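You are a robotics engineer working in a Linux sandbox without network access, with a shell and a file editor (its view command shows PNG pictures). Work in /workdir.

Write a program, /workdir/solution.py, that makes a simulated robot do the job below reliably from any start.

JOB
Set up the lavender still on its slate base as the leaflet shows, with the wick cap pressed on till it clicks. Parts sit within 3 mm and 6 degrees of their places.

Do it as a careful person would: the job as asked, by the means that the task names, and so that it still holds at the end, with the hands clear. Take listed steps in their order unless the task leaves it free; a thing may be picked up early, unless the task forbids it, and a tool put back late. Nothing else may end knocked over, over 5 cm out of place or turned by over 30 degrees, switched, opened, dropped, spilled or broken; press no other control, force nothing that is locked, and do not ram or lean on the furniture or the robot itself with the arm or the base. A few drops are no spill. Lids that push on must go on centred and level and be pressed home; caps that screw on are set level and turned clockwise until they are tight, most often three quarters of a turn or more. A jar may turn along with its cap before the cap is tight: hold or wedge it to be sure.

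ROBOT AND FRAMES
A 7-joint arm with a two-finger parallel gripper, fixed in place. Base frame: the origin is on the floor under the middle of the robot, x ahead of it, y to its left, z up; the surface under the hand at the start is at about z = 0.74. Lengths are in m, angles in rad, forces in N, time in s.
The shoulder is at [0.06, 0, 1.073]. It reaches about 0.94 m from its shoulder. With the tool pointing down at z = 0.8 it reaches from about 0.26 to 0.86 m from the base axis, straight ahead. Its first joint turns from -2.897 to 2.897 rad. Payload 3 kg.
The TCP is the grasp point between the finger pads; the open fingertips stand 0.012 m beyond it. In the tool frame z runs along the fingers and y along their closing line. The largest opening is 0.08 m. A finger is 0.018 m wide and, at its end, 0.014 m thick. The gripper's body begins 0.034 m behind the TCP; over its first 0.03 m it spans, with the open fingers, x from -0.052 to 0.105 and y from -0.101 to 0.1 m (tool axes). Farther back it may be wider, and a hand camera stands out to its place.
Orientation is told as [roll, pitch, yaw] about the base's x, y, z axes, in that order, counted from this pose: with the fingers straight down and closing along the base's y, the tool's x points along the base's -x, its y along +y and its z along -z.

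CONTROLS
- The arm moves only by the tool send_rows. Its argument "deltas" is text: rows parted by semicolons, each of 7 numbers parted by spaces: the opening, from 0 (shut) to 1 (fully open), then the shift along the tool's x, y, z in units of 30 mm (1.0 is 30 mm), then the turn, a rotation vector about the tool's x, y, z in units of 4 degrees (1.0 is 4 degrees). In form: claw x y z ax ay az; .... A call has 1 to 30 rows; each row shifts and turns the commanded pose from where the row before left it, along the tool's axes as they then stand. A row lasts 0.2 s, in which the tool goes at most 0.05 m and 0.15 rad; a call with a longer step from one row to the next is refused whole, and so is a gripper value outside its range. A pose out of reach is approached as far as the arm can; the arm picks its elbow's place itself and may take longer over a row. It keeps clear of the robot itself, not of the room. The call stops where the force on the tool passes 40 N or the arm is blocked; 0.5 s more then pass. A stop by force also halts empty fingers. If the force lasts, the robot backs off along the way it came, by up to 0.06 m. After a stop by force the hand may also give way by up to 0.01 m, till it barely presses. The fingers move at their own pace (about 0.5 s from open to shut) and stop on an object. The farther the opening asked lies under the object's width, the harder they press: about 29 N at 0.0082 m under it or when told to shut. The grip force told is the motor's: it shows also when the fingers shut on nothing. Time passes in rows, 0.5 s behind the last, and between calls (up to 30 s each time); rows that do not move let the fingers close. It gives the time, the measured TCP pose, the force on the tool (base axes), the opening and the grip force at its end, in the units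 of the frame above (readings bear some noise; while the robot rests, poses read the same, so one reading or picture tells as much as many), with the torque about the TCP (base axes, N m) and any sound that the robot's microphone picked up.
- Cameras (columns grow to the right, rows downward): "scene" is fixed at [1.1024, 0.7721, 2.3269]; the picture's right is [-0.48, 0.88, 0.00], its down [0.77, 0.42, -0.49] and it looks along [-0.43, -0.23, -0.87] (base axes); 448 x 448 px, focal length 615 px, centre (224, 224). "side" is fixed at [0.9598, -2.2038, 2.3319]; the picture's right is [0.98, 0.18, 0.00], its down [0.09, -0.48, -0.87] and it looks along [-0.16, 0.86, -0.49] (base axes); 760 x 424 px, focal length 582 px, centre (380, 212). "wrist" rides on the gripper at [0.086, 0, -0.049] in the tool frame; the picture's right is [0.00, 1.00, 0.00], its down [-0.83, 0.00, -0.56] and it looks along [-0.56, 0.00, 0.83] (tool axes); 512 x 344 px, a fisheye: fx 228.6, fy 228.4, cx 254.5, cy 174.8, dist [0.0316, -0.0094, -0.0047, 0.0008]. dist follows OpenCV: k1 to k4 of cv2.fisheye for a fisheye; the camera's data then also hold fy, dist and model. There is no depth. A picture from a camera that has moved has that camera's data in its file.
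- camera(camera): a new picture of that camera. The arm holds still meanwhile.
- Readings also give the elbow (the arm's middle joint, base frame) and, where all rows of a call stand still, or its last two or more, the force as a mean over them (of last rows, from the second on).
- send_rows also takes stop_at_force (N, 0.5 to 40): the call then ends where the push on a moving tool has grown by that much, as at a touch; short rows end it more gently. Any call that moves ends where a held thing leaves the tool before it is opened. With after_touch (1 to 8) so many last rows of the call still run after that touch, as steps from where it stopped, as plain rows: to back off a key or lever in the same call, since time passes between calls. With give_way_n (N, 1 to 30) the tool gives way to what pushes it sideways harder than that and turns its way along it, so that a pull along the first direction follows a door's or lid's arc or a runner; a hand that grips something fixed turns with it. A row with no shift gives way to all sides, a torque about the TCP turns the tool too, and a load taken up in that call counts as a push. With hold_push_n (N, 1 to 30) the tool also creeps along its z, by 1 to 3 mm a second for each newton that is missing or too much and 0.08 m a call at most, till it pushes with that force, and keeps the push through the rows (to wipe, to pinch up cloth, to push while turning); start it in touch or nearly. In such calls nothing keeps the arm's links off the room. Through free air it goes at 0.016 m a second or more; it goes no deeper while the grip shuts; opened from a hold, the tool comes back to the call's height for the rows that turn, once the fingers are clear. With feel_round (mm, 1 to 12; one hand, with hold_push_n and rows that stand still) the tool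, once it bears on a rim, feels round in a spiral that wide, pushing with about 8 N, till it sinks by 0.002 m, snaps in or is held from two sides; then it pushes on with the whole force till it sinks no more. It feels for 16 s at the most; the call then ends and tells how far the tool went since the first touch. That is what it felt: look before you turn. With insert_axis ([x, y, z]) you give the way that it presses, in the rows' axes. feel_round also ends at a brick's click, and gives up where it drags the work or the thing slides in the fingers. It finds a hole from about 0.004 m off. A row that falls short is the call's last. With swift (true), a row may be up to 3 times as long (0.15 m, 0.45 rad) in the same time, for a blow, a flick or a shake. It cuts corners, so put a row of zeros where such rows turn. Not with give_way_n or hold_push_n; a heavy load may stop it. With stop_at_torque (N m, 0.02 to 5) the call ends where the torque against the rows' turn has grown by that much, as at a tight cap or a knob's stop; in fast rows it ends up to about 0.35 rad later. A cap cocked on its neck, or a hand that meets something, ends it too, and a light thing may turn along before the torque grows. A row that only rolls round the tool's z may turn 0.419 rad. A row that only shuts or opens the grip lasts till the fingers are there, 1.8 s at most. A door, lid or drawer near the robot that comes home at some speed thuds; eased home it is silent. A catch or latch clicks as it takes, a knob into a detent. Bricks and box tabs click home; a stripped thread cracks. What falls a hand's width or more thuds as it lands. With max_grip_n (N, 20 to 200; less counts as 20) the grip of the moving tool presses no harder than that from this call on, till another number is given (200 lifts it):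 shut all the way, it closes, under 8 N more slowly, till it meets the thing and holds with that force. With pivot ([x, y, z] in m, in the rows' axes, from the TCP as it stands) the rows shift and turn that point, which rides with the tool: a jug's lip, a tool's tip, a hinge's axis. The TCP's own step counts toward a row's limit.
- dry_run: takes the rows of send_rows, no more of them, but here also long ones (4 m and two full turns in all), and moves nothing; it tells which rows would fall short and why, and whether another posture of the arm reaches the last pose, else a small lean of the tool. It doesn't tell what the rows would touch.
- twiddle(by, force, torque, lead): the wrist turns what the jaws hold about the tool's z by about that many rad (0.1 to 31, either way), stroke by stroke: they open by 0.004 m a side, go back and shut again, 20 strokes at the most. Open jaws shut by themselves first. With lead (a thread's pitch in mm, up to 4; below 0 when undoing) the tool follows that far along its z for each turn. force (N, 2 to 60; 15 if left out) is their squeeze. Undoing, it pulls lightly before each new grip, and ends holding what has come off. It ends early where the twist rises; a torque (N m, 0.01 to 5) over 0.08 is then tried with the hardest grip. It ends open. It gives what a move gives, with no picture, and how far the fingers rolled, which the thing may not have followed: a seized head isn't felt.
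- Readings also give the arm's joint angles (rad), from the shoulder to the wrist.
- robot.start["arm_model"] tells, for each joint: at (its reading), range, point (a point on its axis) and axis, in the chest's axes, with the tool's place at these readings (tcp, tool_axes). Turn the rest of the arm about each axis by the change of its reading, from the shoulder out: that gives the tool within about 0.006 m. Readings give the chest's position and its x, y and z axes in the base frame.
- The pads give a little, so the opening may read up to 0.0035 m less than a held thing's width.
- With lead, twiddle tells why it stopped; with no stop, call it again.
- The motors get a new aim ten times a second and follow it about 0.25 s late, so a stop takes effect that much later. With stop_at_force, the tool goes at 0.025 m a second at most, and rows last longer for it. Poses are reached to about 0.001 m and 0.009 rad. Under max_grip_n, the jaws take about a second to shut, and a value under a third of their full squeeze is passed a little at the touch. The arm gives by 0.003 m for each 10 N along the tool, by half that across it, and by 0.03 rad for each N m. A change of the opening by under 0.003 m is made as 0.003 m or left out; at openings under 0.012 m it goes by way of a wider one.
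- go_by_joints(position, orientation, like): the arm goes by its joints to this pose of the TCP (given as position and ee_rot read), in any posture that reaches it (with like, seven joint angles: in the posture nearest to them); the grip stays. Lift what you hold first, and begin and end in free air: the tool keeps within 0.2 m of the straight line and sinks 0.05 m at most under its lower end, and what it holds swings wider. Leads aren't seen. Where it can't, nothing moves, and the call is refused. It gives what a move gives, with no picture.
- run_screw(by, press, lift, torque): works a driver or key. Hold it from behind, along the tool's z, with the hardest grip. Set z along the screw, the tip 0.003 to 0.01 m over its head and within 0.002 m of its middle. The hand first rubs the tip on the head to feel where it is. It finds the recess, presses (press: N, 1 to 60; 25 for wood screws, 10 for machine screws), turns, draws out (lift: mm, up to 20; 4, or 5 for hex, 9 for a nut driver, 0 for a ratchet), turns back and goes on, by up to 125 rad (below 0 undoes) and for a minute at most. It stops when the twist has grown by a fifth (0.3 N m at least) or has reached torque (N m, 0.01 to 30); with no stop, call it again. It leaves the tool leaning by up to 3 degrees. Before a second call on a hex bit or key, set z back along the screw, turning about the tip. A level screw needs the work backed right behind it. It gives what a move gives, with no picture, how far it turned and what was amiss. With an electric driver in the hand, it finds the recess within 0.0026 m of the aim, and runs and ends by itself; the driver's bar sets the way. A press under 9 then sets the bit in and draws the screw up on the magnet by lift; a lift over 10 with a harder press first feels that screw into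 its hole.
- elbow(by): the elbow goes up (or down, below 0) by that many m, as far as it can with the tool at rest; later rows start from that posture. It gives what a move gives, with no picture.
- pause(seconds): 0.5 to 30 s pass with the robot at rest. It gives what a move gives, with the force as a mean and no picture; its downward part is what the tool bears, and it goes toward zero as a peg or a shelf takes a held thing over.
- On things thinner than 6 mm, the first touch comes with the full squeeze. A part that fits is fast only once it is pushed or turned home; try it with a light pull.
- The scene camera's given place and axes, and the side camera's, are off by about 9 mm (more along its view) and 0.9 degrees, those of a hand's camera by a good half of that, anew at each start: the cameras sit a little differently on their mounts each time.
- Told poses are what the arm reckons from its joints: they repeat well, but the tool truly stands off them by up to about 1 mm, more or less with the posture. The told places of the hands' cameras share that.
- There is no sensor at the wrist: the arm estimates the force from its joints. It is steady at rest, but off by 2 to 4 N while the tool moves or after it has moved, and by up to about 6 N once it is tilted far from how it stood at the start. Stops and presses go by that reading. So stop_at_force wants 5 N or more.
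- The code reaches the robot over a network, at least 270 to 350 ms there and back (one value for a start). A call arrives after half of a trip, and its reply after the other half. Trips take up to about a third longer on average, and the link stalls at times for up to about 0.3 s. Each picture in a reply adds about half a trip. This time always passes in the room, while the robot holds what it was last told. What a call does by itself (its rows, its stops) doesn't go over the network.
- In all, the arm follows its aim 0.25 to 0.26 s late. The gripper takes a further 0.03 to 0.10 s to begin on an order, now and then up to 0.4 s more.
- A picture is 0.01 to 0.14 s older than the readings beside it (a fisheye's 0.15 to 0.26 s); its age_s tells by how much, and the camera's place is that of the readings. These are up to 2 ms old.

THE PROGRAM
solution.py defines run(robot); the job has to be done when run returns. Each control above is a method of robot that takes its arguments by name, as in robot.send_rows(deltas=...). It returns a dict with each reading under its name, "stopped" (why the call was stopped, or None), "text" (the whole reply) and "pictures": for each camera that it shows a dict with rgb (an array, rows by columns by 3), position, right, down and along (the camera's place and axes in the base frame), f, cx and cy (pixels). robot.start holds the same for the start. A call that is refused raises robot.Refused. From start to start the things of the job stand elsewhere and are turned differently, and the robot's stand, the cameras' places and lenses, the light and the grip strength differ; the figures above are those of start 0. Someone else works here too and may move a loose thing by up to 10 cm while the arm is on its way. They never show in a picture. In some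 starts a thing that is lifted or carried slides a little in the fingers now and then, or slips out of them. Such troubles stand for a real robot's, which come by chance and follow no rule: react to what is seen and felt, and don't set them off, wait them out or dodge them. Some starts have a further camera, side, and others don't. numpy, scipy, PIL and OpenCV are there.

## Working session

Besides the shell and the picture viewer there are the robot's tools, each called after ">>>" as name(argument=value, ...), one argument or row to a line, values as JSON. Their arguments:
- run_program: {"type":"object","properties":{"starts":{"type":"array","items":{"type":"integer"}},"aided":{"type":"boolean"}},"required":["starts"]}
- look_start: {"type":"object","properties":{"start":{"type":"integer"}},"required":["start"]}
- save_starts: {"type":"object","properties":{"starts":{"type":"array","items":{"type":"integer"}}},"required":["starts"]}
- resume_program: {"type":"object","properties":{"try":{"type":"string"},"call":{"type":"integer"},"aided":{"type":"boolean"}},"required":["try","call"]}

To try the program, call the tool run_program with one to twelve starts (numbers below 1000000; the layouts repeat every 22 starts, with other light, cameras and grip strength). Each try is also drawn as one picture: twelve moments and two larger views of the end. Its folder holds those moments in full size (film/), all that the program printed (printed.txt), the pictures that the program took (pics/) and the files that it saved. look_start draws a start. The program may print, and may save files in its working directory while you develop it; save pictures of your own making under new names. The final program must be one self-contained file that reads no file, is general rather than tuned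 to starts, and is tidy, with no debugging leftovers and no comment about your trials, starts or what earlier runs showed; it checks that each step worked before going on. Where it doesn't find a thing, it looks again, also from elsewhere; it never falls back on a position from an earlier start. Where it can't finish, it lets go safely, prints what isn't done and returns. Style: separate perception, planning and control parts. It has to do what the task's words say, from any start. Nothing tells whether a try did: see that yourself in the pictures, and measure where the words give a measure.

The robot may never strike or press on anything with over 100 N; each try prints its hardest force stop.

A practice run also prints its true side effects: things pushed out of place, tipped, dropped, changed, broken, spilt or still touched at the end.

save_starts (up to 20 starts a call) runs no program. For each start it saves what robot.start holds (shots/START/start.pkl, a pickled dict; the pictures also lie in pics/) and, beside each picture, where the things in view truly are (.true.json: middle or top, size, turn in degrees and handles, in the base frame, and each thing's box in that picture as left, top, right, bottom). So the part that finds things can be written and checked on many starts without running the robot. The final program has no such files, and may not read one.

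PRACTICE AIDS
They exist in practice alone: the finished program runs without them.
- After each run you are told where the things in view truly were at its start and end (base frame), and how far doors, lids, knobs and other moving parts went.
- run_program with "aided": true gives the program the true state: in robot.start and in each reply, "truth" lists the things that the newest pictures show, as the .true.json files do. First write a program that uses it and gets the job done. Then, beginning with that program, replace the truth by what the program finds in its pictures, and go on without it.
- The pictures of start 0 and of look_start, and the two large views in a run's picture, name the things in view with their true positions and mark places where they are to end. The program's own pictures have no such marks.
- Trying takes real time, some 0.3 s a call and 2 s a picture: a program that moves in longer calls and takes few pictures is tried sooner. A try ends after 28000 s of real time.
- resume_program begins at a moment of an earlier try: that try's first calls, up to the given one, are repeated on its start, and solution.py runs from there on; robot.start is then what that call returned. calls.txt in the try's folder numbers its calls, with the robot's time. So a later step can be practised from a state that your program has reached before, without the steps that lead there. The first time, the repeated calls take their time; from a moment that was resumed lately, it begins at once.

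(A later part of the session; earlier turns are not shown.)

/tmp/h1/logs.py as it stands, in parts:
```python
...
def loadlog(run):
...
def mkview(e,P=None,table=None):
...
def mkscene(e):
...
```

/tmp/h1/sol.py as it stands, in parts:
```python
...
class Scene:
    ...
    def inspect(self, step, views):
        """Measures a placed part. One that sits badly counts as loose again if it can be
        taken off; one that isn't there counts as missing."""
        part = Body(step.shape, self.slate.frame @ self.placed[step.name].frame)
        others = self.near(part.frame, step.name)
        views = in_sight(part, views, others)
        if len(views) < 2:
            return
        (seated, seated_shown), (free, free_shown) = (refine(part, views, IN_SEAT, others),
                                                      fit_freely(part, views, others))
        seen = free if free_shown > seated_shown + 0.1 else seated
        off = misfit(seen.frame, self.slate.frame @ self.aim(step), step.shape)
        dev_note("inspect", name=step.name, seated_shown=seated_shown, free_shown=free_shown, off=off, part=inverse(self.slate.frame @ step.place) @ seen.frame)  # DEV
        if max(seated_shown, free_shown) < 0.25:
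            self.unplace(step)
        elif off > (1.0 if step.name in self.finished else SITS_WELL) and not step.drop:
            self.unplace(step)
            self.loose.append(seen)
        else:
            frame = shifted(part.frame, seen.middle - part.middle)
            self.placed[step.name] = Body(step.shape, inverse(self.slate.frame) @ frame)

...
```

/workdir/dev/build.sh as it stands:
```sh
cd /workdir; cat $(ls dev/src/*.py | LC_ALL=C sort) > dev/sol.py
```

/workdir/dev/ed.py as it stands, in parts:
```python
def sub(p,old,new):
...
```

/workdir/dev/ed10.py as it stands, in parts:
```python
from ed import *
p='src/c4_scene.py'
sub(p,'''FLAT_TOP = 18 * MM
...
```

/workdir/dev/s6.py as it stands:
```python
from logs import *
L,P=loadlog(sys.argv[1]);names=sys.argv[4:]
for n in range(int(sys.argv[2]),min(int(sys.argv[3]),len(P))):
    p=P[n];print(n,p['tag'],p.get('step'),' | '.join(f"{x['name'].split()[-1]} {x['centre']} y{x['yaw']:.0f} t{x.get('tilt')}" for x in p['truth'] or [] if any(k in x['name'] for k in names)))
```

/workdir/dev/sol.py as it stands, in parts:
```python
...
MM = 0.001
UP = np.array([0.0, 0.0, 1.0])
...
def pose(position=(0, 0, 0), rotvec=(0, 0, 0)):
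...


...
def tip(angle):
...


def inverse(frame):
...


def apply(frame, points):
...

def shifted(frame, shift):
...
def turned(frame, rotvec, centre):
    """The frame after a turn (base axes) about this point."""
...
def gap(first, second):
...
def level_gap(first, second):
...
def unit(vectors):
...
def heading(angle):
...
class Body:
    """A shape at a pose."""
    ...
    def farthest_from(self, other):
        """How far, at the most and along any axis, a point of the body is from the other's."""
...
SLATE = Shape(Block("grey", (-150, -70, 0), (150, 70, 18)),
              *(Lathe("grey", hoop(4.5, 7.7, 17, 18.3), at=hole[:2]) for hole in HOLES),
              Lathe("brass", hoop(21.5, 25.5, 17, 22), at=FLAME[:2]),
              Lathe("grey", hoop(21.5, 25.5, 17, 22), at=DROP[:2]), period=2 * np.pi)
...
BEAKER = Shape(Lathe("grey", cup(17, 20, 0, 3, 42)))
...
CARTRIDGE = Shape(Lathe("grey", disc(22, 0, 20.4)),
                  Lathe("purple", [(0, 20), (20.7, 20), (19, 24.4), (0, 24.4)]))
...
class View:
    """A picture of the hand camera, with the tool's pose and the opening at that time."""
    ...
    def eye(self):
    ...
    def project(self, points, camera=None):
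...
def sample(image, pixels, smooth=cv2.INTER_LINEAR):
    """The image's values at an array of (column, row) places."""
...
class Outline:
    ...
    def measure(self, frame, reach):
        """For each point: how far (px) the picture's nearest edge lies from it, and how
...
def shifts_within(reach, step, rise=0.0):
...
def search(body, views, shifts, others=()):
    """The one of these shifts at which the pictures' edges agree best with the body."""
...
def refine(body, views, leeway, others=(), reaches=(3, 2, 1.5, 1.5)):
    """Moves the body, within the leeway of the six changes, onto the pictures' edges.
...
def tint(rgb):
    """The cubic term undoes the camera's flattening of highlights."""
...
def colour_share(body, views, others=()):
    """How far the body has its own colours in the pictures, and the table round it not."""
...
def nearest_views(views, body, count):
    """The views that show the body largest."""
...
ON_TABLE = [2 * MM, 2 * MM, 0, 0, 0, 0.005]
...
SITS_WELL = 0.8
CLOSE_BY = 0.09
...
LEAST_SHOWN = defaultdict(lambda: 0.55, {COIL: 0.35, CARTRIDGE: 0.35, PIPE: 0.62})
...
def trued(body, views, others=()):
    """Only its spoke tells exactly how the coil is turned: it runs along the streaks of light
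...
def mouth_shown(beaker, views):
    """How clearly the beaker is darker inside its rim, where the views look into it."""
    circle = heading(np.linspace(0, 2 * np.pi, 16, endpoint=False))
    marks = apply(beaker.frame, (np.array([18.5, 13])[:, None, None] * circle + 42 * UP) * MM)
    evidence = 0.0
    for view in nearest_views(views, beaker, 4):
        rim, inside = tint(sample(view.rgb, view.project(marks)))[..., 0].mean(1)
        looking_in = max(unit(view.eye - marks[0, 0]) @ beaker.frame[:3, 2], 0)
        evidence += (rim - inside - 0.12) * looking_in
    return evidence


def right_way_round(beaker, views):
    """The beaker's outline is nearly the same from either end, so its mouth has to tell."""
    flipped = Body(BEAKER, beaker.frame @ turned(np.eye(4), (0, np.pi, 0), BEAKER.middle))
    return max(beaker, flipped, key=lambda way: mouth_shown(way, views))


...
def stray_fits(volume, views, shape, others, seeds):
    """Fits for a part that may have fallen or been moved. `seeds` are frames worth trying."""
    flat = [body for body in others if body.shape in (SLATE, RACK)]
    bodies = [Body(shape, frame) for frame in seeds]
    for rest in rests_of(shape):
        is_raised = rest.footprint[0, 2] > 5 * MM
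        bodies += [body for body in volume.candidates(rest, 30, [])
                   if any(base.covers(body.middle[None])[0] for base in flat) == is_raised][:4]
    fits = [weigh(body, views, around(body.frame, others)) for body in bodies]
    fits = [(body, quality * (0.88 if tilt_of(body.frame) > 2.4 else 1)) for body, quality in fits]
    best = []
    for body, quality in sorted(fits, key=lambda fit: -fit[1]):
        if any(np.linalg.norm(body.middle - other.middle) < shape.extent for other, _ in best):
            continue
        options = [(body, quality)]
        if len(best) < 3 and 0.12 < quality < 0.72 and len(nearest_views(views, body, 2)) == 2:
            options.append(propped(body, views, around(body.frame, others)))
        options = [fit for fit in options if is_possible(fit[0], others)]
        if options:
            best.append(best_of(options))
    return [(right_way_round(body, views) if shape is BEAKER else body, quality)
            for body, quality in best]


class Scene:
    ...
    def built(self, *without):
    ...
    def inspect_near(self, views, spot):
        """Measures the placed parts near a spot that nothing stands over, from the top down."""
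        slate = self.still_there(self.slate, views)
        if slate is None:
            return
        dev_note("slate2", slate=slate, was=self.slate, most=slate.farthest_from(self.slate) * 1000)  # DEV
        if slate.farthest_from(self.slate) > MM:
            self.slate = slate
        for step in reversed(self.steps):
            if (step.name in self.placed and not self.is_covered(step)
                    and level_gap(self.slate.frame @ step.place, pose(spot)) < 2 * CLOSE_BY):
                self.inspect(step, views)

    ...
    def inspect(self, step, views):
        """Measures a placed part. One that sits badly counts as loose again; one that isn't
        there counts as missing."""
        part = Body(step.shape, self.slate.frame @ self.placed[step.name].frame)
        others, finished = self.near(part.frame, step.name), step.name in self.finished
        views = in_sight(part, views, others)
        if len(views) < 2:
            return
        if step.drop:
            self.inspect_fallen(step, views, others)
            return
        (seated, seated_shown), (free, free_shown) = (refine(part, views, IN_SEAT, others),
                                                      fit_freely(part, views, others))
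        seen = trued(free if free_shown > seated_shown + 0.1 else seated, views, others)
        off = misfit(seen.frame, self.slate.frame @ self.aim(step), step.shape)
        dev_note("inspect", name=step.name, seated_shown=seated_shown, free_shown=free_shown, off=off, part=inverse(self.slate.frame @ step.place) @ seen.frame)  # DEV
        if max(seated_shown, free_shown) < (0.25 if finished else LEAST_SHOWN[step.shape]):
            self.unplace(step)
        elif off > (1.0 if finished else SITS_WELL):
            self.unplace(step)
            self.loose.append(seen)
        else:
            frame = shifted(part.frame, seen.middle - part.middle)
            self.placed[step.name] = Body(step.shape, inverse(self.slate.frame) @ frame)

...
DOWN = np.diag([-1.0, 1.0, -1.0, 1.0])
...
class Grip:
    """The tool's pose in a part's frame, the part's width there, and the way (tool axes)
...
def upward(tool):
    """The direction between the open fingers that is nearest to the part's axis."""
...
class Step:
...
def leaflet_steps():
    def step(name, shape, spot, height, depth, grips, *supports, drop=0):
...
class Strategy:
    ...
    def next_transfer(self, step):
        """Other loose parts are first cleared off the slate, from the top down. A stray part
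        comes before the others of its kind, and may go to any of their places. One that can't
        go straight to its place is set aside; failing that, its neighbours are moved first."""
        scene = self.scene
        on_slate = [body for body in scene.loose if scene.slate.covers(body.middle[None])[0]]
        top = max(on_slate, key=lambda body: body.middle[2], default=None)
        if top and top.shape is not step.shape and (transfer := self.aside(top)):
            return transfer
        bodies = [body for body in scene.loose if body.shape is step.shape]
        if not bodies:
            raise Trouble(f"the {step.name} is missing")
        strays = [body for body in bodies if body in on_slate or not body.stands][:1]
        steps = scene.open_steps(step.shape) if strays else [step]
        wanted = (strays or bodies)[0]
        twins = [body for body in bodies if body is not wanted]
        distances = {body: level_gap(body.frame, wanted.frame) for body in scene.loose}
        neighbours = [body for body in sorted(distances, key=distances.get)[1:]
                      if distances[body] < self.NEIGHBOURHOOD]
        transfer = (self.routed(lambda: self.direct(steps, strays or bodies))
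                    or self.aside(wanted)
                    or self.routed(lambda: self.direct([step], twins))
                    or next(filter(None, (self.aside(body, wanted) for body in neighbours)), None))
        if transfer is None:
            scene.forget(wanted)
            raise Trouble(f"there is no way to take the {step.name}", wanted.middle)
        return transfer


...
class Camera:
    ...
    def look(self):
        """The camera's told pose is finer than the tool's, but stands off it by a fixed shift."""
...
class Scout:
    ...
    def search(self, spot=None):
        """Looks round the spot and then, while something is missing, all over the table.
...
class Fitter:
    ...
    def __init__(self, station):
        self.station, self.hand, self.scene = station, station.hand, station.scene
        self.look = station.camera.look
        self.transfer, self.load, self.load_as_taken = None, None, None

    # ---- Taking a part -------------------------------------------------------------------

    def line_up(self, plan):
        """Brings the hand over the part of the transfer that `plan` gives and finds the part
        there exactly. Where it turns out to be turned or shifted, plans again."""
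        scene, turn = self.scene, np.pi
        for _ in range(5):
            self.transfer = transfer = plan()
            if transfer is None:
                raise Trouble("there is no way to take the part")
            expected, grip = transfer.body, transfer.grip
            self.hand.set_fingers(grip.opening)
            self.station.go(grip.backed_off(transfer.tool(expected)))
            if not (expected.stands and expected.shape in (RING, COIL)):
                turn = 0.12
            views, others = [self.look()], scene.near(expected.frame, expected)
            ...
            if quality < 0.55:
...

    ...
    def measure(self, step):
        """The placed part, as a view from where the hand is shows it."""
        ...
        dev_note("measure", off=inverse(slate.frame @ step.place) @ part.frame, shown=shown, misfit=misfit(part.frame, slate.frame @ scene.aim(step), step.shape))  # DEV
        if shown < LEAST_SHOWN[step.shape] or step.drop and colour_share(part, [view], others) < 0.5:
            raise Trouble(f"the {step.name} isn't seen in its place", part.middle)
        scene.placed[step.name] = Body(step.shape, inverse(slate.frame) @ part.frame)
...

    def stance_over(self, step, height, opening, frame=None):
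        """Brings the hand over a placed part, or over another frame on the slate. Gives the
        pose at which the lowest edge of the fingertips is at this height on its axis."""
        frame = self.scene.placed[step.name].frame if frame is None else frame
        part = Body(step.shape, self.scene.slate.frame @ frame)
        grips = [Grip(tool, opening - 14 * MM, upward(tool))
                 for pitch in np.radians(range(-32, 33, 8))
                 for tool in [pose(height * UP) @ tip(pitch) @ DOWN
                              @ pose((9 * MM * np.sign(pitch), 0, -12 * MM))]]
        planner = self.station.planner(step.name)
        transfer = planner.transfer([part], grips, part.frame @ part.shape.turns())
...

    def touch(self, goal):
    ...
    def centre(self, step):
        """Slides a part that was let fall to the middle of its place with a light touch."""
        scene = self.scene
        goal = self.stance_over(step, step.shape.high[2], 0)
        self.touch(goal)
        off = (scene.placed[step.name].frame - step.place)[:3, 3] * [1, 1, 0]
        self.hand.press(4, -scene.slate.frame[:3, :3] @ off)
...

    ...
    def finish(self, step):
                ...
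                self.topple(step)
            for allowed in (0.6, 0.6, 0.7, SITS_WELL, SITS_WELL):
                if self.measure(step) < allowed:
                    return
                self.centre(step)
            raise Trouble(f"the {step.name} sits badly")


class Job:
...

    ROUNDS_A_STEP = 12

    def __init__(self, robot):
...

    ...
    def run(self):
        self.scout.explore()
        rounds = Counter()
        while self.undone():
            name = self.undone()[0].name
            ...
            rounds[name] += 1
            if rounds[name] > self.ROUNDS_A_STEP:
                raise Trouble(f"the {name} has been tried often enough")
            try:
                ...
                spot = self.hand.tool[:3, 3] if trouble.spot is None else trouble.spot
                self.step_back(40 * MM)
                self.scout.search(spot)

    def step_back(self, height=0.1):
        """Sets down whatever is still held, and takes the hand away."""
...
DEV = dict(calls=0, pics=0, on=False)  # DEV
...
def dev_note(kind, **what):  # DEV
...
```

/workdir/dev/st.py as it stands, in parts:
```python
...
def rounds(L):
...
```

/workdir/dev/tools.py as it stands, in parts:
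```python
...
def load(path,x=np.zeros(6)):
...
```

```bash
cd /workdir/dev; cp -r src src_v8; cat ed.py; cat > p1.py <<'EOF'
from ed import *
sub('c4_scene','''    """How clearly the beaker is darker inside its rim, where the views look into it."""
    circle = heading(np.linspace(0, 2 * np.pi, 16, endpoint=False))
    marks = apply(beaker.frame, (np.array([18.5, 13])[:, None, None] * circle + 42 * UP) * MM)
    evidence = 0.0
    for view in nearest_views(views, beaker, 4):
        rim, inside = tint(sample(view.rgb, view.project(marks)))[..., 0].mean(1)
        looking_in = max(unit(view.eye - marks[0, 0]) @ beaker.frame[:3, 2], 0)
        evidence += (rim - inside - 0.12) * looking_in
    return evidence
''','''    """How clearly the beaker is darker inside its rim, where the views look into it. The near
    part of the rim doesn't count, as it can't be told from the wall under it."""
    circle = heading(np.linspace(0, 2 * np.pi, 24, endpoint=False))
    marks = apply(beaker.frame, (np.array([18.5, 13])[:, None, None] * circle + 42 * UP) * MM)
    evidence = 0.0
    for view in nearest_views(views, beaker, 4):
        toward = unit(apply(inverse(beaker.frame), view.eye) - 42 * MM * UP)
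        far = circle @ unit(toward * [1, 1, 0]) < 0.5
        rim, inside = tint(sample(view.rgb, view.project(marks[:, far])))[..., 0].mean(1)
        evidence += (rim - inside - 0.19) * max(toward[2], 0)
    return evidence
''')
sub('c4_scene','''def right_way_round(beaker, views):
    """The beaker's outline is nearly the same from either end, so its mouth has to tell."""
    flipped = Body(BEAKER, beaker.frame @ turned(np.eye(4), (0, np.pi, 0), BEAKER.middle))
    return max(beaker, flipped, key=lambda way: mouth_shown(way, views))
''','''def right_way_round(body, views):
    """The beaker's outline is nearly the same from either end, so its mouth has to tell.
    Other bodies stay as they are."""
    if body.shape is not BEAKER:
        return body
    flipped = Body(BEAKER, body.frame @ turned(np.eye(4), (0, np.pi, 0), BEAKER.middle))
    return max(body, flipped, key=lambda way: mouth_shown(way, views))


def looks_right(part, view, others):
    """Whether a placed part whose outline tells too little also has the right look."""
    if part.shape is BEAKER:
        return mouth_shown(part, [view]) > 0.1
    return part.shape is not CARTRIDGE or colour_share(part, [view], others) >= 0.5
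''')
sub('c4_scene','''    return [(right_way_round(body, views) if shape is BEAKER else body, quality)
            for body, quality in best]
''','''    return [(right_way_round(body, views), quality) for body, quality in best]
''')
sub('c4_scene','''        seen = trued(free if free_shown > seated_shown + 0.1 else seated, views, others)
''','''        seen = free if free_shown > seated_shown + 0.1 else seated
        seen = right_way_round(trued(seen, views, others), views)
''')
sub('c4_scene','''        if slate.farthest_from(self.slate) > MM:
            self.slate = slate
''','''        is_close = level_gap(slate.frame, pose(spot)) < 1.5 * CLOSE_BY
        if slate.farthest_from(self.slate) > (1 if is_close else 4) * MM:
            self.slate = slate
''')
sub('f1_job','''        scene = self.scene
        slate, shown = refine(scene.slate, [view], ON_TABLE, [*in_front, *scene.built()])
''','''        scene, others = self.scene, [*in_front, *self.scene.built()]
        slate, shown = refine(scene.slate, [view], ON_TABLE, others)
        if shown < 0.45:
            slate, _ = search(scene.slate, [view], shifts_within(4 * MM, MM), others)
            slate, shown = refine(slate, [view], ON_TABLE, others)
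''')
sub('f1_job','''        if shown < LEAST_SHOWN[step.shape] or step.drop and colour_share(part, [view], others) < 0.5:
''','''        if step.shape is BEAKER: dev_note("mouth", shown=mouth_shown(part, [view]))  # DEV
        if shown < LEAST_SHOWN[step.shape] or not looks_right(part, view, others):
''')
sub('f1_job','''    def stance_over(self, step, height, opening, frame=None):
        """Brings the hand over a placed part, or over another frame on the slate. Gives the
        pose at which the lowest edge of the fingertips is at this height on its axis."""
        frame = self.scene.placed[step.name].frame if frame is None else frame
        part = Body(step.shape, self.scene.slate.frame @ frame)
        grips = [Grip(tool, opening - 14 * MM, upward(tool))
                 for pitch in np.radians(range(-32, 33, 8))
                 for tool in [pose(height * UP) @ tip(pitch) @ DOWN
                              @ pose((9 * MM * np.sign(pitch), 0, -12 * MM))]]
''','''    def stance_over(self, step, height, opening, frame=None, asides=(0,)):
        """Brings the hand over a placed part, or over another frame on the slate. Gives the
        pose at which the lowest edge of the fingertips is at this height on its axis, or
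        else off it by one of `asides`."""
        frame = self.scene.placed[step.name].frame if frame is None else frame
        part, grips = Body(step.shape, self.scene.slate.frame @ frame), []
        for pitch, aside in itertools.product(np.radians(range(-32, 33, 8)), asides):
            edge = pose((aside * np.sign(pitch), 0, height)) @ tip(pitch) @ DOWN
            tool = edge @ pose((9 * MM * np.sign(pitch), 0, -12 * MM))
            grips.append(Grip(tool, opening - 14 * MM, upward(tool), 20 * aside))
''')
sub('f1_job','''        goal = self.stance_over(step, step.shape.high[2], 0)
        self.touch(goal)
''','''        self.touch(self.stance_over(step, step.shape.high[2], 0, asides=np.arange(0, 13, 4) * MM))
''')
sub('f1_job','''            for allowed in (0.6, 0.6, 0.7, SITS_WELL, SITS_WELL):
                if self.measure(step) < allowed:
                    return
                self.centre(step)
''','''            for _ in range(5):
                if self.measure(step) < min(0.6 + 0.05 * self.nudges, 1):
                    return
                self.nudges += 1
                self.centre(step)
''')
sub('f1_job','''        self.transfer, self.load, self.load_as_taken = None, None, None
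''','''        self.transfer, self.load, self.load_as_taken = None, None, None
        self.nudges = 0
''')
sub('f1_job','''    ROUNDS_A_STEP = 12
''','''    ROUNDS_A_STEP, VAIN_SEARCHES = 12, 4
''')
sub('f1_job','''        rounds = Counter()
''','''        rounds, in_vain = Counter(), 0
''')
sub('f1_job','''            if rounds[name] > self.ROUNDS_A_STEP:
''','''            if rounds[name] > self.ROUNDS_A_STEP or in_vain >= self.VAIN_SEARCHES:
''')
sub('f1_job','''                self.step_back(40 * MM)
                self.scout.search(spot)
''','''                self.step_back(40 * MM)
                in_vain = 0 if self.scout.search(spot) else in_vain + 1
''')
EOF
python p1.py && sh build.sh && cat > s29.py <<'EOF'
from logs import *
import sol
# mouth evidence in every measure view of the beaker
st=leaflet_steps()[1]
for run in sorted(glob.glob('/workdir/runs/019*')+glob.glob('/workdir/runs/020*')+glob.glob('/workdir/runs/023*')):
    run=run.split('/')[-1];L,P=loadlog(run);n=0;sl=None
    for e in L:
        if e['kind']=='pic': n+=1
        if e['kind']=='slate': sl=e['slate']
        if e['kind']=='measure' and e['step']=='beaker':
            v=mkview(P[n-1],P);b=Body(BEAKER,sl@st.place@e['off'])
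            print(run,n,'%.2f'%mouth_shown(b,[v]),'cos %.2f'%unit(v.eye-apply(b.frame,42*MM*UP))[2])
EOF
python s29.py
```

```text
def sub(p,old,new):
    s=open(p).read();assert s.count(old)==1,(p,old,s.count(old));open(p,'w').write(s.replace(old,new))
def between(p,a,b,new):
    s=open(p).read();i=s.index(a);j=s.index(b,i) if b else len(s);open(p,'w').write(s[:i]+new+s[j:])Traceback (most recent call last):
  File "/workdir/dev/p1.py", line 2, in <module>
    sub('c4_scene','''    """How clearly the beaker is darker inside its rim, where the views look into it."""
    ~~~^^^^^^^^^^^^^^^^^^^^^^^^^^^^^^^^^^^^^^^^^^^^^^^^^^^^^^^^^^^^^^^^^^^^^^^^^^^^^^^^^^^^^^^^^^^^^^^^^^^^^^^
        circle = heading(np.linspace(0, 2 * np.pi, 16, endpoint=False))
        ^^^^^^^^^^^^^^^^^^^^^^^^^^^^^^^^^^^^^^^^^^^^^^^^^^^^^^^^^^^^^^^
    ...<17 lines>...
        return evidence
        ^^^^^^^^^^^^^^^
    ''')
    ^^^^
  File "/workdir/dev/ed.py", line 2, in sub
    s=open(p).read();assert s.count(old)==1,(p,old,s.count(old));open(p,'w').write(s.replace(old,new))
      ~~~~^^^
FileNotFoundError: [Errno 2] No such file or directory: 'c4_scene'
python3.13: can't open file '/workdir/dev/s29.py': [Errno 2] No such file or directory
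```

```bash
cd /workdir/dev; sed -i "s#sub('c4_scene'#sub('src/c4_scene.py'#; s#sub('f1_job'#sub('src/f1_job.py'#" p1.py; python p1.py && sh build.sh; cat > s29.py <<'EOF'
from logs import *
import sol
# mouth evidence in every measure view of the beaker
st=leaflet_steps()[1]
for run in sorted(glob.glob('/workdir/runs/019*')+glob.glob('/workdir/runs/020*')+glob.glob('/workdir/runs/023*')):
    run=run.split('/')[-1];L,P=loadlog(run);n=0;sl=None
    for e in L:
        if e['kind']=='pic': n+=1
        if e['kind']=='slate': sl=e['slate']
        if e['kind']=='measure' and e['step']=='beaker':
            v=mkview(P[n-1],P);b=Body(BEAKER,sl@st.place@e['off'])
            print(run,n,'%.2f'%mouth_shown(b,[v]),'cos %.2f'%unit(v.eye-apply(b.frame,42*MM*UP))[2])
EOF
python s29.py
cat > s30.py <<'EOF'
from logs import *
D=pickle.load(open('/tmp/beakers.pkl','rb'))
right={1:'F',2:'F',3:'M',4:'M',5:'M',6:'M',7:'M',8:'M',9:'M',10:'F',11:'M',12:'M',13:'F',14:'M',15:'M',16:'M'}
for i,(run,N,fr,ps) in enumerate(D,1):
    b=Body(BEAKER,fr);V=[View(*p) for p in ps]
    fl=Body(BEAKER,b.frame@turned(np.eye(4),(0,np.pi,0),BEAKER.middle))
    d=mouth_shown(b,V)-mouth_shown(fl,V);print(i,'%.2f'%(d if right[i]=='M' else -d),end='; ')
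EOF
python s30.py
```

```text
019_start22 51 0.70 cos 0.79
019_start22 126 1.22 cos 0.84
019_start23 24 0.56 cos 0.72
019_start24 24 0.63 cos 0.73
019_start25 24 0.62 cos 0.74
019_start26 24 0.65 cos 0.74
019_start27 24 1.04 cos 0.91
019_start28 24 0.53 cos 0.75
019_start29 24 0.64 cos 0.81
020_start30 24 0.73 cos 0.79
020_start31 24 0.89 cos 0.74
020_start32 24 0.51 cos 0.75
020_start33 24 0.58 cos 0.69
020_start34 24 0.79 cos 0.83
020_start35 24 0.91 cos 0.75
020_start36 24 0.79 cos 0.77
020_start37 24 0.68 cos 0.82
023_start38 33 -0.04 cos 0.16
023_start39 24 0.53 cos 0.68
023_start40 24 0.83 cos 0.80
023_start41 24 1.17 cos 0.87
023_start44 24 0.67 cos 0.72
023_start45 24 0.67 cos 0.73
023_start46 24 0.66 cos 0.74
023_start47 24 0.66 cos 0.76
1 4.51; 2 0.24; 3 0.95; 4 0.35; 5 0.37; 6 0.32; 7 0.09; 8 0.31; 9 0.11; 10 0.08; 11 0.09; 12 0.24; 13 0.15; 14 4.31; 15 3.94; 16 3.79; 
```

```bash
cd /workdir/dev; grep -v "^   " ../runs/023_start38/log.txt | grep -n "round at\|beaker" | head -30 | cut -c1-220; cat mkresume.py
```

```text
6:round at call 45
15:round at call 65
17:round at call 65
18:look [beaker] body=[678.2, 310.1, 739.7]/[0.0, 0.0, 0.0] was=[678.3, 312.0, 739.7]/[0.0, 0.0, 0.0] quality=0.669 grip=[0.0, 0.0, 29.3]/[0.0, 172.0, 0.0] cost=1.17 to=beaker
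19:shut [beaker] held=[3.5, 0.2, 28.9]/[0.1, -172.4, -0.2] shown=0.548
20:trouble [beaker] what=a part slipped out of the fingers tool=[678.6, 310.0, 829.5]/[-18.2, 171.4, 1.2]
21:before placed 1 missing ['beaker'] 
22:slate2 [beaker] slate=[530.8, 560.6, 739.7]/[0.0, 0.0, 45.4] was=[532.7, 558.9, 739.7]/[0.0, 0.0, 45.4] most=1.95
23:doubt [beaker] shape=COIL body=[803.5, 157.2, 739.7]/[0.0, 0.0, 165.8] quality=0.477
24:stray [beaker] shape=BEAKER body=[721.7, 232.2, 759.7]/[-48.2, -80.3, -48.2] quality=0.816 close=0.816 middle=[678.6, 310.0, 829.5]
27:round at call 88
28:look [beaker] body=[721.2, 232.1, 759.7]/[-48.9, -80.0, -48.9] was=[721.7, 232.2, 759.7]/[-48.2, -80.3, -48.2] quality=0.721 grip=[-6.4, 0.0, 39.7]/[0.0, 140.0, 0.0] cost=8.31 to=beaker
29:shut [beaker] held=[20.9, 0.5, 35.0]/[0.6, -140.1, 0.2] shown=0.743
30:load [beaker] held=[20.9, 0.0, 35.0]/[0.6, -140.1, 0.2] kept=0.744 merit=0.744 slid=[-0.1, -0.0, 0.7]/[0.1, -0.1, -0.4] most=0.743
31:slate [beaker] slate=[532.0, 560.2, 739.7]/[0.0, 0.0, 45.4] was=[530.8, 560.6, 739.7]/[0.0, 0.0, 45.4] shown=0.828
32:sunk [beaker] proud=4.52 miss=[0.3, 0.1, 4.5]
33:load [beaker] held=[20.9, 0.0, 35.0]/[0.6, -140.1, 0.2] kept=0.731 merit=0.731 slid=[-0.0, -0.1, 0.7]/[0.0, -0.0, -0.0] most=0.695
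34:pushed [beaker] proud=4.37
35:load [beaker] held=[20.9, 0.0, 35.0]/[0.6, -140.1, 0.2] kept=0.757 merit=0.757 slid=[-0.1, -0.1, 0.7]/[0.0, -0.1, -0.1] most=0.782
36:slate [beaker] slate=[531.9, 560.3, 739.7]/[0.0, 0.0, 45.4] was=[530.8, 560.6, 739.7]/[0.0, 0.0, 45.4] shown=0.825
37:sunk [beaker] proud=3.68 miss=[0.8, -0.7, 3.7]
38:load [beaker] held=[20.9, 0.0, 35.0]/[0.6, -140.1, 0.2] kept=0.621 merit=0.621 slid=[-0.4, -0.1, 0.8]/[0.1, -0.1, -0.3] most=0.907
39:pushed [beaker] proud=0.688
40:slate [beaker] slate=[532.4, 559.6, 739.7]/[0.0, 0.0, 45.4] was=[530.8, 560.6, 739.7]/[0.0, 0.0, 45.4] shown=0.853
41:measure [beaker] off=[0.4, 1.5, 0.1]/[-0.0, -0.0, 60.0] shown=0.718 misfit=0.522
43:round at call 121
45:round at call 121
54:round at call 141
57:round at call 151
59:round at call 151
# usage: mkresume.py RUN CALL [extra python]  -> writes solution.py that restores the state of that round
from logs import *
import base64,zlib
run,call=sys.argv[1],int(sys.argv[2]);L,P=loadlog(run)
i=max(i for i,e in enumerate(L) if e['kind']=='more' and e['call']<=call);more=L[i];state=L[i-1];print('round at',more['call'],more['step'])
blob=base64.b64encode(zlib.compress(pickle.dumps((state,more)))).decode()
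extra=sys.argv[3] if len(sys.argv)>3 else 'pass'
open('/workdir/solution.py','w').write(open('/workdir/dev/sol.py').read()+f'''

def run(robot):
    import base64, zlib
    e, more = _pickle.loads(zlib.decompress(base64.b64decode("{blob}")))
    robot.start.update(more["start"]); DEV["on"] = True; DEV["start"] = more["start"]; DEV["calls"] = {call}
    job = Job(robot); sc = job.scene; S = {{s.name: s for s in sc.steps}}; un = lambda l: [Body(globals()[n], f) for n, f in l]
    sc.slate = Body(SLATE, e["slate"]); sc.fixtures = un(e["fixtures"]); sc.loose = un(e["loose"]); sc.ground = e["ground"]
    sc.placed = {{k: Body(S[k].shape, f) for k, f in e["placed"].items()}}; sc.finished = more["finished"]; sc.rack_holes = more["rack_holes"]
    for k, v in more["last_rests"].items(): sc.last_rests[globals()[k]] = v
    c = job.station.camera; c.mount, c.table, c.offsets = more["mount"], more["table"], more["offsets"]
    job.hand.heard_click = more["click"]; job.looked_ahead = "leg 1" in sc.placed; job.scout.explore = lambda: None
    {extra}
    for part in (job.run, job.step_back):
        try: part()
        except (Trouble, robot.Refused) as trouble: print(f"Stopped: {{trouble}}.")
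    print([step.name for step in job.undone()])
''')
```

```bash
cd /workdir/dev; python mkresume.py 023_start38 88 'job.undone = lambda: [s for s in sc.steps[:2] if s.name not in sc.finished]'
```

```text
round at 88 beaker
```

>>> resume_program(
  try="023_start38",
  call=88,
  aided=true,
)

```text
start 38: the program ran to its end; ended at 573 s after 147 calls; force stops 0; side effects: none; picture: runs/024_start38/film.png
truly, at the start (base frame, m): slate base middle [0.534, 0.558, 0.751], turned 45.0 degrees; iron leg middle [0.087, 0.51, 0.785], turned -37.0 degrees; iron leg middle [0.119, 0.486, 0.785], turned -37.0 degrees; iron leg middle [0.151, 0.462, 0.785], turned -37.0 degrees; iron leg middle [0.114, 0.545, 0.785], turned -37.0 degrees; iron leg middle [0.146, 0.521, 0.785], turned -37.0 degrees; iron leg middle [0.178, 0.497, 0.785], turned -37.0 degrees; trivet ring middle [0.242, 0.629, 0.747], turned -45.0 degrees; trivet ring middle [0.071, 0.774, 0.747], turned 164.0 degrees; spirit burner middle [0.302, 0.34, 0.755], turned 176.0 degrees; small beaker middle [0.679, 0.31, 0.761], turned -68.0 degrees; copper boiler middle [0.49, 0.263, 0.777], turned -117.0 degrees; copper column middle [0.672, 0.484, 0.766], turned -42.0 degrees; lavender cartridge middle [0.339, 0.439, 0.753], turned 55.0 degrees; onion head middle [0.589, 0.384, 0.77], turned -71.0 degrees; cooling bucket middle [0.588, 0.067, 0.775], turned -118.0 degrees
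truly, at the end (base frame, m): slate base middle [0.534, 0.558, 0.751], turned 45.0 degrees; iron leg middle [0.087, 0.51, 0.785], turned -37.0 degrees; iron leg middle [0.119, 0.486, 0.785], turned -37.0 degrees; iron leg middle [0.151, 0.462, 0.785], turned -37.0 degrees; iron leg middle [0.114, 0.545, 0.785], turned -37.0 degrees; iron leg middle [0.146, 0.521, 0.785], turned -37.0 degrees; iron leg middle [0.178, 0.497, 0.785], turned -37.0 degrees; trivet ring middle [0.242, 0.629, 0.747], turned -45.0 degrees; trivet ring middle [0.071, 0.774, 0.747], turned 164.0 degrees; spirit burner middle [0.482, 0.506, 0.773], turned 174.0 degrees; small beaker middle [0.586, 0.61, 0.779], turned -122.0 degrees; copper boiler middle [0.49, 0.263, 0.777], turned -117.0 degrees; copper column middle [0.672, 0.484, 0.766], turned -42.0 degrees; lavender cartridge middle [0.339, 0.439, 0.753], turned 55.0 degrees; onion head middle [0.589, 0.384, 0.77], turned -71.0 degrees; cooling bucket middle [0.588, 0.067, 0.775], turned -118.0 degrees
At the beaker: the beaker may sit badly.
At the beaker: a part slipped out of the fingers.
[]
```

```bash
cd /workdir/dev; grep -v "^   " ../runs/024_start38/log.txt | cut -c1-240; python s6.py 024_start38 0 99 beaker | awk 'NR%4==0'
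```

```text
state placed 1 missing [] BEAKER[0.712, 0.251, 0.76]t90
round at call 88
look [beaker] body=[721.5, 231.9, 759.7]/[-48.4, -80.3, -48.4] was=[721.7, 232.2, 759.7]/[-48.2, -80.3, -48.2] quality=0.731 grip=[-6.4, 0.0, 39.7]/[0.0, 140.0, 0.0] cost=8.31 to=beaker
shut [beaker] held=[20.1, 0.3, 35.2]/[-0.6, -139.9, 0.5] shown=0.77
load [beaker] held=[20.1, 0.0, 35.2]/[-0.6, -139.9, 0.5] kept=0.726 merit=0.726 slid=[0.1, -0.1, 1.0]/[0.0, -0.1, -0.2] most=1.03
slate [beaker] slate=[531.1, 561.0, 739.7]/[0.0, 0.0, 45.4] was=[530.8, 560.6, 739.7]/[0.0, 0.0, 45.4] shown=0.667
sunk [beaker] proud=5.06 miss=[0.5, 0.4, 5.1]
load [beaker] held=[20.1, 0.0, 35.2]/[-0.6, -139.9, 0.5] kept=0.774 merit=0.774 slid=[0.7, -0.3, 0.6]/[0.1, -0.1, -0.2] most=0.747
pushed [beaker] proud=4.89
load [beaker] held=[20.1, 0.0, 35.2]/[-0.6, -139.9, 0.5] kept=0.763 merit=0.763 slid=[0.1, -0.1, 0.9]/[0.0, -0.2, -0.1] most=1.02
slate [beaker] slate=[531.5, 560.7, 739.7]/[0.0, 0.0, 45.4] was=[530.8, 560.6, 739.7]/[0.0, 0.0, 45.4] shown=0.802
sunk [beaker] proud=5.01 miss=[0.8, 0.3, 5.0]
load [beaker] held=[20.1, 0.0, 35.2]/[-0.6, -139.9, 0.5] kept=0.757 merit=0.757 slid=[0.5, -0.2, 0.8]/[0.0, -0.1, -0.1] most=0.827
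pushed [beaker] proud=4.26
felt [beaker] proud=2.07 text=mean force: [-0.93, -1.21, 7.87] | the tool went since the first touch: [-0.0001, -0.0063, -0.002] | stopped in row 5: it sank and bears again, or is held from two sides; the commanded pose is now the measured 
trouble [beaker] what=the beaker may sit badly tool=[591.4, 560.6, 845.7]/[-114.8, 94.4, 40.2]
before placed 2 missing [] 
slate2 [beaker] slate=[533.0, 558.8, 739.7]/[0.0, 0.0, 45.5] was=[530.8, 560.6, 739.7]/[0.0, 0.0, 45.4] most=2.27
inspect [beaker] name=beaker seated_shown=0.824 free_shown=0.894 off=30 part=[-0.5, -0.6, 41.9]/[-90.0, 155.9, 0.0]
inspect [beaker] name=burner seated_shown=0.719 free_shown=0.747 off=0.406 part=[-1.2, 0.3, 0.1]/[-0.0, 0.0, 12.0]
scene placed 1 missing [] BEAKER[0.584, 0.61, 0.779]t180
state placed 1 missing [] BEAKER[0.584, 0.61, 0.779]t180
round at call 136
look [beaker] body=[585.7, 608.7, 799.7]/[-143.2, 109.0, 0.0] was=[583.9, 609.7, 799.7]/[-143.2, 109.0, 0.0] quality=0.69 grip=[0.0, 0.0, 12.0]/[0.0, -30.0, 0.0] cost=9.97 to=None
shut [beaker] held=[-5.3, -0.7, -11.3]/[0.3, 29.9, 0.3] shown=0.527
trouble [beaker] what=a part slipped out of the fingers tool=[586.5, 608.7, 848.2]/[18.5, 149.0, -4.8]
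before placed 1 missing ['beaker'] 
slate2 [beaker] slate=[532.9, 558.9, 739.7]/[0.0, 0.0, 45.5] was=[533.0, 558.8, 739.7]/[0.0, 0.0, 45.5] most=0.131
inspect [beaker] name=burner seated_shown=0.772 free_shown=0.768 off=0.474 part=[-1.4, 0.4, 0.1]/[-0.0, 0.0, 12.1]
stray [beaker] shape=BEAKER body=[585.0, 609.9, 799.7]/[-69.5, 166.0, 0.0] quality=0.806 close=0.806 middle=[586.5, 608.7, 848.2]
scene placed 1 missing [] BEAKER[0.585, 0.61, 0.779]t180
state placed 1 missing [] BEAKER[0.585, 0.61, 0.779]t180
round at call 164
look [beaker] body=[586.0, 608.9, 799.7]/[-69.5, 166.0, 0.0] was=[585.0, 609.9, 799.7]/[-69.5, 166.0, 0.0] quality=0.663 grip=[0.0, 0.0, 12.0]/[0.0, -30.0, 0.0] cost=10 to=None
shut [beaker] held=[-6.2, -0.1, -10.2]/[0.1, 29.9, 0.5] shown=0.618
load [beaker] held=[-6.2, 0.0, -10.2]/[0.1, 29.9, 0.5] kept=0.859 merit=0.859 slid=[0.6, -0.2, -0.3]/[-0.0, 0.3, 0.1] most=0.779
sunk [beaker] proud=-0.597 miss=[-0.5, 0.4, -0.6]
slate2 [beaker] slate=[530.7, 561.1, 739.7]/[0.0, 0.0, 45.4] was=[533.0, 558.8, 739.7]/[0.0, 0.0, 45.5] most=2.36
doubt [beaker] shape=COIL body=[803.5, 157.2, 739.7]/[0.0, 0.0, 165.8] quality=0.454
stray [beaker] shape=BEAKER body=[720.6, 336.5, 759.7]/[69.1, -69.4, 69.1] quality=0.839 close=0.839 middle=[720.0, 300.0, 767.8]
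scene placed 1 missing [] BEAKER[0.72, 0.315, 0.76]t90
state placed 1 missing [] BEAKER[0.72, 0.315, 0.76]t90
round at call 200
look [beaker] body=[721.4, 338.4, 759.7]/[69.1, -69.4, 69.1] was=[720.6, 336.5, 759.7]/[69.1, -69.4, 69.1] quality=0.777 grip=[10.8, 0.0, 38.3]/[-0.0, -120.0, -0.0] cost=8.43 to=beaker
shut [beaker] held=[-27.0, 0.6, 28.4]/[-0.2, 120.5, -0.0] shown=0.55
load [beaker] held=[-27.0, 0.0, 28.4]/[-0.2, 120.5, -0.0] kept=0.879 merit=0.879 slid=[1.5, -0.3, -0.5]/[0.0, 0.3, 0.2] most=1.77
slate [beaker] slate=[532.9, 558.8, 739.7]/[0.0, 0.0, 45.5] was=[533.0, 558.8, 739.7]/[0.0, 0.0, 45.5] shown=0.698
sunk [beaker] proud=-0.0157 miss=[0.3, 0.4, -0.0]
slate [beaker] slate=[532.5, 558.9, 739.7]/[0.0, 0.0, 45.4] was=[533.0, 558.8, 739.7]/[0.0, 0.0, 45.5] shown=0.895
measure [beaker] off=[1.2, -0.6, 0.0]/[-0.0, 0.0, 144.0] shown=0.839 misfit=0.446
mouth [beaker] shown=0.797
state placed 2 missing [] 
round at call 223
slate2 [beaker] slate=[532.7, 558.9, 739.7]/[0.0, 0.0, 45.4] was=[533.0, 558.8, 739.7]/[0.0, 0.0, 45.5] most=0.392
inspect [beaker] name=beaker seated_shown=0.805 free_shown=0.781 off=0.328 part=[1.0, -0.0, 0.0]/[-0.0, -0.0, 144.0]
inspect [beaker] name=burner seated_shown=0.735 free_shown=0.73 off=0.491 part=[-1.3, 0.7, 0.2]/[-0.0, 0.0, 12.0]
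scene placed 2 missing [] 
3 check_load beaker beaker [0.583, 0.613, 0.783] y115 t179
7 views_from beaker beaker [0.585, 0.609, 0.779] y114 t180
11 take beaker beaker [0.585, 0.61, 0.779] y115 t179
15 views_from beaker beaker [0.586, 0.609, 0.779] y112 t180
19 views_from beaker beaker [0.721, 0.315, 0.76] y179 t90
23 line_up beaker beaker [0.721, 0.315, 0.76] y179 t90
27 views_from beaker beaker [0.586, 0.61, 0.779] y-122 t0
```

```bash
cd /workdir/dev; cat > s31.py <<'EOF'
from logs import *
from multiprocessing import Pool
def one(run):
    L,P=loadlog(run);n=0;sc=None;held=None;out=[];rng=np.random.default_rng(0)
    S={s.name:s for s in leaflet_steps()}
    for e in L:
        if e['kind']=='pic': n+=1
        if e['kind']=='state': sc=mkscene(e)
        if e['kind']=='load': held=e['held']
        if e['kind']=='slate' and rng.random()<0.5:
            p=P[n-1];v=mkview(p,P);oth=sc.built()
            if p['tag']=='check_load': oth=oth+[Body(S[e['step']].shape,v.tool@held)]
            else: oth=oth+[Body(S[e['step']].shape,sc.slate.frame@S[e['step']].place)]
            good=Body(SLATE,e['was'])
            a0,s0=refine(good,[v],ON_TABLE,oth)
            g,_=search(good,[v],shifts_within(4*MM,MM),oth);b0,t0=refine(g,[v],ON_TABLE,oth)
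            bad=Body(SLATE,shifted(e['was'],3*MM*heading(rng.uniform(0,6.28))))
            a1,s1=refine(bad,[v],ON_TABLE,oth)
            g,_=search(bad,[v],shifts_within(4*MM,MM),oth);b1,t1=refine(g,[v],ON_TABLE,oth)
            out.append([s0,t0,s1,t1,*[gap(x.frame,a0.frame)*1000 for x in (b0,a1,b1)]])
    return out
runs=[r.split('/')[-1] for r in sorted(glob.glob('/workdir/runs/020*')+glob.glob('/workdir/runs/023*')) if '44' not in r]
with Pool(4) as p: R=np.concatenate(p.map(one,runs))
pickle.dump(R,open('/tmp/s31.pkl','wb'))
print(len(R));q=[50,90,99,100]
print('good prior, search vs plain',np.percentile(R[:,4],q),'gain',np.percentile(R[:,1]-R[:,0],[0,1,50,99,100]))
print('bad prior plain',np.percentile(R[:,5],q),'search',np.percentile(R[:,6],q))
for m in (0.02,0.05,0.1):
    print(m,'good',np.percentile(np.where(R[:,1]>R[:,0]+m,R[:,4],0),q),'bad',np.percentile(np.where(R[:,3]>R[:,2]+m,R[:,6],R[:,5]),q))
EOF
nproc; time python s31.py
```

```text
2
257
good prior, search vs plain [0.05 1.09 3.68 4.54] gain [-0.09 -0.07  0.    0.08  0.51]
bad prior plain [1.7  3.55 3.95 4.64] search [0.06 0.99 3.   6.24]
0.02 good [0.   0.   1.44 3.69] bad [0.16 1.01 2.92 4.64]
0.05 good [0.   0.   0.73 3.69] bad [0.18 1.53 3.49 4.64]
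0.1 good [0.   0.   0.   3.69] bad [0.19 2.46 3.58 4.64]
real	0m58.121s
user	1m52.516s
sys	0m1.271s
```

```bash
cd /workdir/dev; cat > p2.py <<'EOF'
from ed import *
sub('src/f1_job.py','''        slate, shown = refine(scene.slate, [view], ON_TABLE, others)
        if shown < 0.45:
            slate, _ = search(scene.slate, [view], shifts_within(4 * MM, MM), others)
            slate, shown = refine(slate, [view], ON_TABLE, others)
''','''        guess, _ = search(scene.slate, [view], shifts_within(4 * MM, MM), others)
        kept, moved = (refine(slate, [view], ON_TABLE, others) for slate in (scene.slate, guess))
        slate, shown = moved if moved[1] > kept[1] + 0.06 else kept
''')
EOF
python p2.py; sh build.sh; python mkresume.py 023_start40 381 'job.undone = lambda: [s for s in sc.steps[:-2] if s.name not in sc.finished]; job.fitter.nudges = -8'
```

```text
round at 381 cartridge
```

>>> resume_program(
  try="023_start40",
  call=381,
  aided=true,
)

```text
start 40: the program ran to its end; ended at 847 s after 25 calls; force stops 0; side effects: none; picture: runs/025_start40/film.png
truly, at the start (base frame, m): slate base middle [0.496, 0.582, 0.751], turned -119.0 degrees; iron leg middle [0.067, 0.561, 0.785], turned -52.0 degrees; iron leg middle [0.092, 0.529, 0.785], turned -52.0 degrees; iron leg middle [0.116, 0.497, 0.785], turned -52.0 degrees; iron leg middle [0.102, 0.588, 0.785], turned -52.0 degrees; iron leg middle [0.127, 0.556, 0.785], turned -52.0 degrees; iron leg middle [0.151, 0.524, 0.785], turned -52.0 degrees; trivet ring middle [0.226, 0.615, 0.747], turned 38.0 degrees; trivet ring middle [0.091, 0.764, 0.747], turned -131.0 degrees; spirit burner middle [0.18, 0.436, 0.755], turned -21.0 degrees; small beaker middle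 [0.295, 0.386, 0.761], turned 87.0 degrees; copper boiler middle [0.591, 0.376, 0.777], turned 121.0 degrees; copper column middle [0.402, 0.185, 0.766], turned -35.0 degrees; lavender cartridge middle [0.408, 0.369, 0.753], turned -120.0 degrees; onion head middle [0.577, 0.183, 0.77], turned 35.0 degrees; cooling bucket middle [0.668, 0.093, 0.775], turned -46.0 degrees
truly, at the end (base frame, m): slate base middle [0.496, 0.582, 0.751], turned -119.0 degrees; iron leg middle [0.504, 0.495, 0.783], turned -87.0 degrees; iron leg middle [0.461, 0.565, 0.783], turned -89.0 degrees; iron leg middle [0.42, 0.493, 0.783], turned -88.0 degrees; iron leg middle [0.49, 0.621, 0.783], turned -76.0 degrees; iron leg middle [0.53, 0.693, 0.783], turned -177.0 degrees; iron leg middle [0.573, 0.621, 0.783], turned 165.0 degrees; trivet ring middle [0.531, 0.648, 0.815], turned 1.0 degrees; trivet ring middle [0.459, 0.517, 0.815], turned 122.0 degrees; spirit burner middle [0.533, 0.645, 0.773], turned 94.0 degrees; small beaker middle [0.461, 0.517, 0.779], turned 77.0 degrees; copper boiler middle [0.531, 0.646, 0.851], turned 133.0 degrees; copper column middle [0.531, 0.645, 0.905], turned -165.0 degrees; lavender cartridge middle [0.531, 0.644, 0.906], turned 89.0 degrees; onion head middle [0.577, 0.183, 0.77], turned 35.0 degrees; cooling bucket middle [0.461, 0.519, 0.849], turned 3.0 degrees
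[]
```

```bash
cd /workdir/dev; cut -c1-240 ../runs/025_start40/log.txt
```

```text
state placed 16 missing [] 
round at call 381
   pic 0 measure 145MB
slate [cartridge] slate=[495.8, 581.3, 739.9]/[-0.0, -0.0, -118.9] was=[496.1, 581.5, 739.9]/[-0.0, -0.0, -118.9] shown=0.953
measure [cartridge] off=[-1.6, 0.2, -0.0]/[0.0, 0.0, -180.0] shown=0.76 misfit=0.525
   c383 t798.2 n1  p[0.5318, 0.6448, 1.0071] F[-0.2, -0.1, -0.3] w0.0 g29.9 mean force: [-0.23, -0.14, -0.3]
   c384 t800.7 n8  p[0.5316, 0.6458, 0.9604] F[-0.1, 0.1, 0.6] w0.0 g29.4 mean force: [-0.1, 0.2, 0.58]
   c385 t802.1 n1 {'stop_at_force': 8} p[0.5316, 0.6454, 0.9462] F[-0.1, 0.5, 0.1] w0.0 g28.8 
   c386 t803.3 n1 {'stop_at_force': 8} p[0.532, 0.6456, 0.939] F[1.1, 0.5, 0.7] w0.0 g29.2 
   c387 t804.4 n1 {'stop_at_force': 8} p[0.5307, 0.6462, 0.9333] F[0.8, -0.2, 0.0] w0.0 g29.9 
   c388 t805.9 n3 {'stop_at_force': 6} p[0.5309, 0.6462, 0.9326] F[-0.9, -0.4, 0.3] w0.0 g29.9 stopped in row 3: the force on the tool changed by as much as was asked; the commanded pose now lies on the row's line, as far along as the tool 
   c389 t807.6 n4 {'hold_push_n': 4} p[0.5303, 0.6446, 0.9325] F[-0.2, 0.7, 3.2] w0.0 g29.3 
   c390 t810.3 n9  p[0.53, 0.6447, 0.9898] F[1.1, 0.3, -0.9] w0.0 g29.5 mean force: [1.16, 0.24, -0.87]
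   c391 t811.8 n1  p[0.53, 0.6447, 0.9896] F[1.1, -0.2, -0.9] w0.0799 g0.1 mean force: [1.03, 0.11, -0.85]
   pic 1 measure 146MB
slate [cartridge] slate=[495.9, 581.1, 739.9]/[-0.0, -0.0, -118.9] was=[496.1, 581.5, 739.9]/[-0.0, -0.0, -118.9] shown=0.931
measure [cartridge] off=[0.0, 0.5, -0.0]/[-0.0, -0.0, 180.0] shown=0.789 misfit=0.178
   c393 t813.6 n1  p[0.5299, 0.6447, 0.9896] F[1.1, -0.2, -0.9] w0.0799 g0.1 mean force: [1.14, -0.19, -0.95]
   c394 t818.3 n19  p[0.4955, 0.5818, 0.9764] F[1.3, 0.0, -0.9] w0.0799 g0.0 mean force: [1.2, -0.06, -0.81]
   pic 2 views_from 146MB
   c396 t820.3 n0 {'posture': [1.073, 0.661, -0.197, 1.363, 0.129, 1.134, 1.335]} p[0.4956, 0.5816, 0.9761] F[1.3, 0.7, -0.8] w0.0799 g0.1 
   c397 t821.7 n0 {'posture': [0.941, 0.651, -0.016, 1.363, 0.007, 1.129, 1.4]} p[0.4956, 0.5818, 0.9766] F[2.0, 0.2, -1.4] w0.0799 g0.1 
   c398 t826.7 n20  p[0.4838, 0.5653, 0.9756] F[1.1, 1.7, 1.3] w0.0799 g0.1 mean force: [1.18, 1.63, 1.32]
   pic 3 views_from 151MB
   c400 t832.5 n21  p[0.4966, 0.5818, 0.9759] F[0.3, -1.0, -0.7] w0.0799 g0.1 mean force: [0.38, -0.96, -0.69]
   pic 4 views_from 155MB
   c402 t834.5 n0 {'posture': [0.745, 0.667, 0.25, 1.361, -0.169, 1.133, -1.414]} p[0.4968, 0.5819, 0.9759] F[0.5, -1.5, -1.3] w0.0799 g0.0 
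   c403 t835.9 n0 {'posture': [0.902, 0.651, 0.033, 1.368, -0.023, 1.122, -1.489]} p[0.4965, 0.5815, 0.9755] F[1.1, 1.0, -0.5] w0.0799 g0.0 
   c404 t841.0 n21  p[0.4965, 0.5818, 0.9755] F[1.3, -0.6, -0.9] w0.0799 g0.2 mean force: [1.34, -0.64, -0.88]
   pic 5 views_from 162MB
slate2 [cartridge] slate=[496.2, 581.6, 739.9]/[-0.0, -0.0, -118.9] was=[496.1, 581.5, 739.9]/[-0.0, -0.0, -118.9] most=0.197
fallen [cartridge] quality=0.369 part=[0.5, 1.2, 0.0]/[0.0, 0.0, 0.0]
inspect [cartridge] name=coil seated_shown=0.551 free_shown=0.54 off=0.272 part=[-0.1, -0.8, -0.0]/[-0.0, -0.0, 0.7]
scene placed 16 missing [] 
   c406 t847.3 n12  p[0.4966, 0.5817, 1.0761] F[0.1, -0.5, -0.2] w0.0799 g0.1 mean force: [0.02, -0.58, -0.3]
```

```bash
cd /workdir; cp dev/sol.py solution.py
```

```text
(no output)
```

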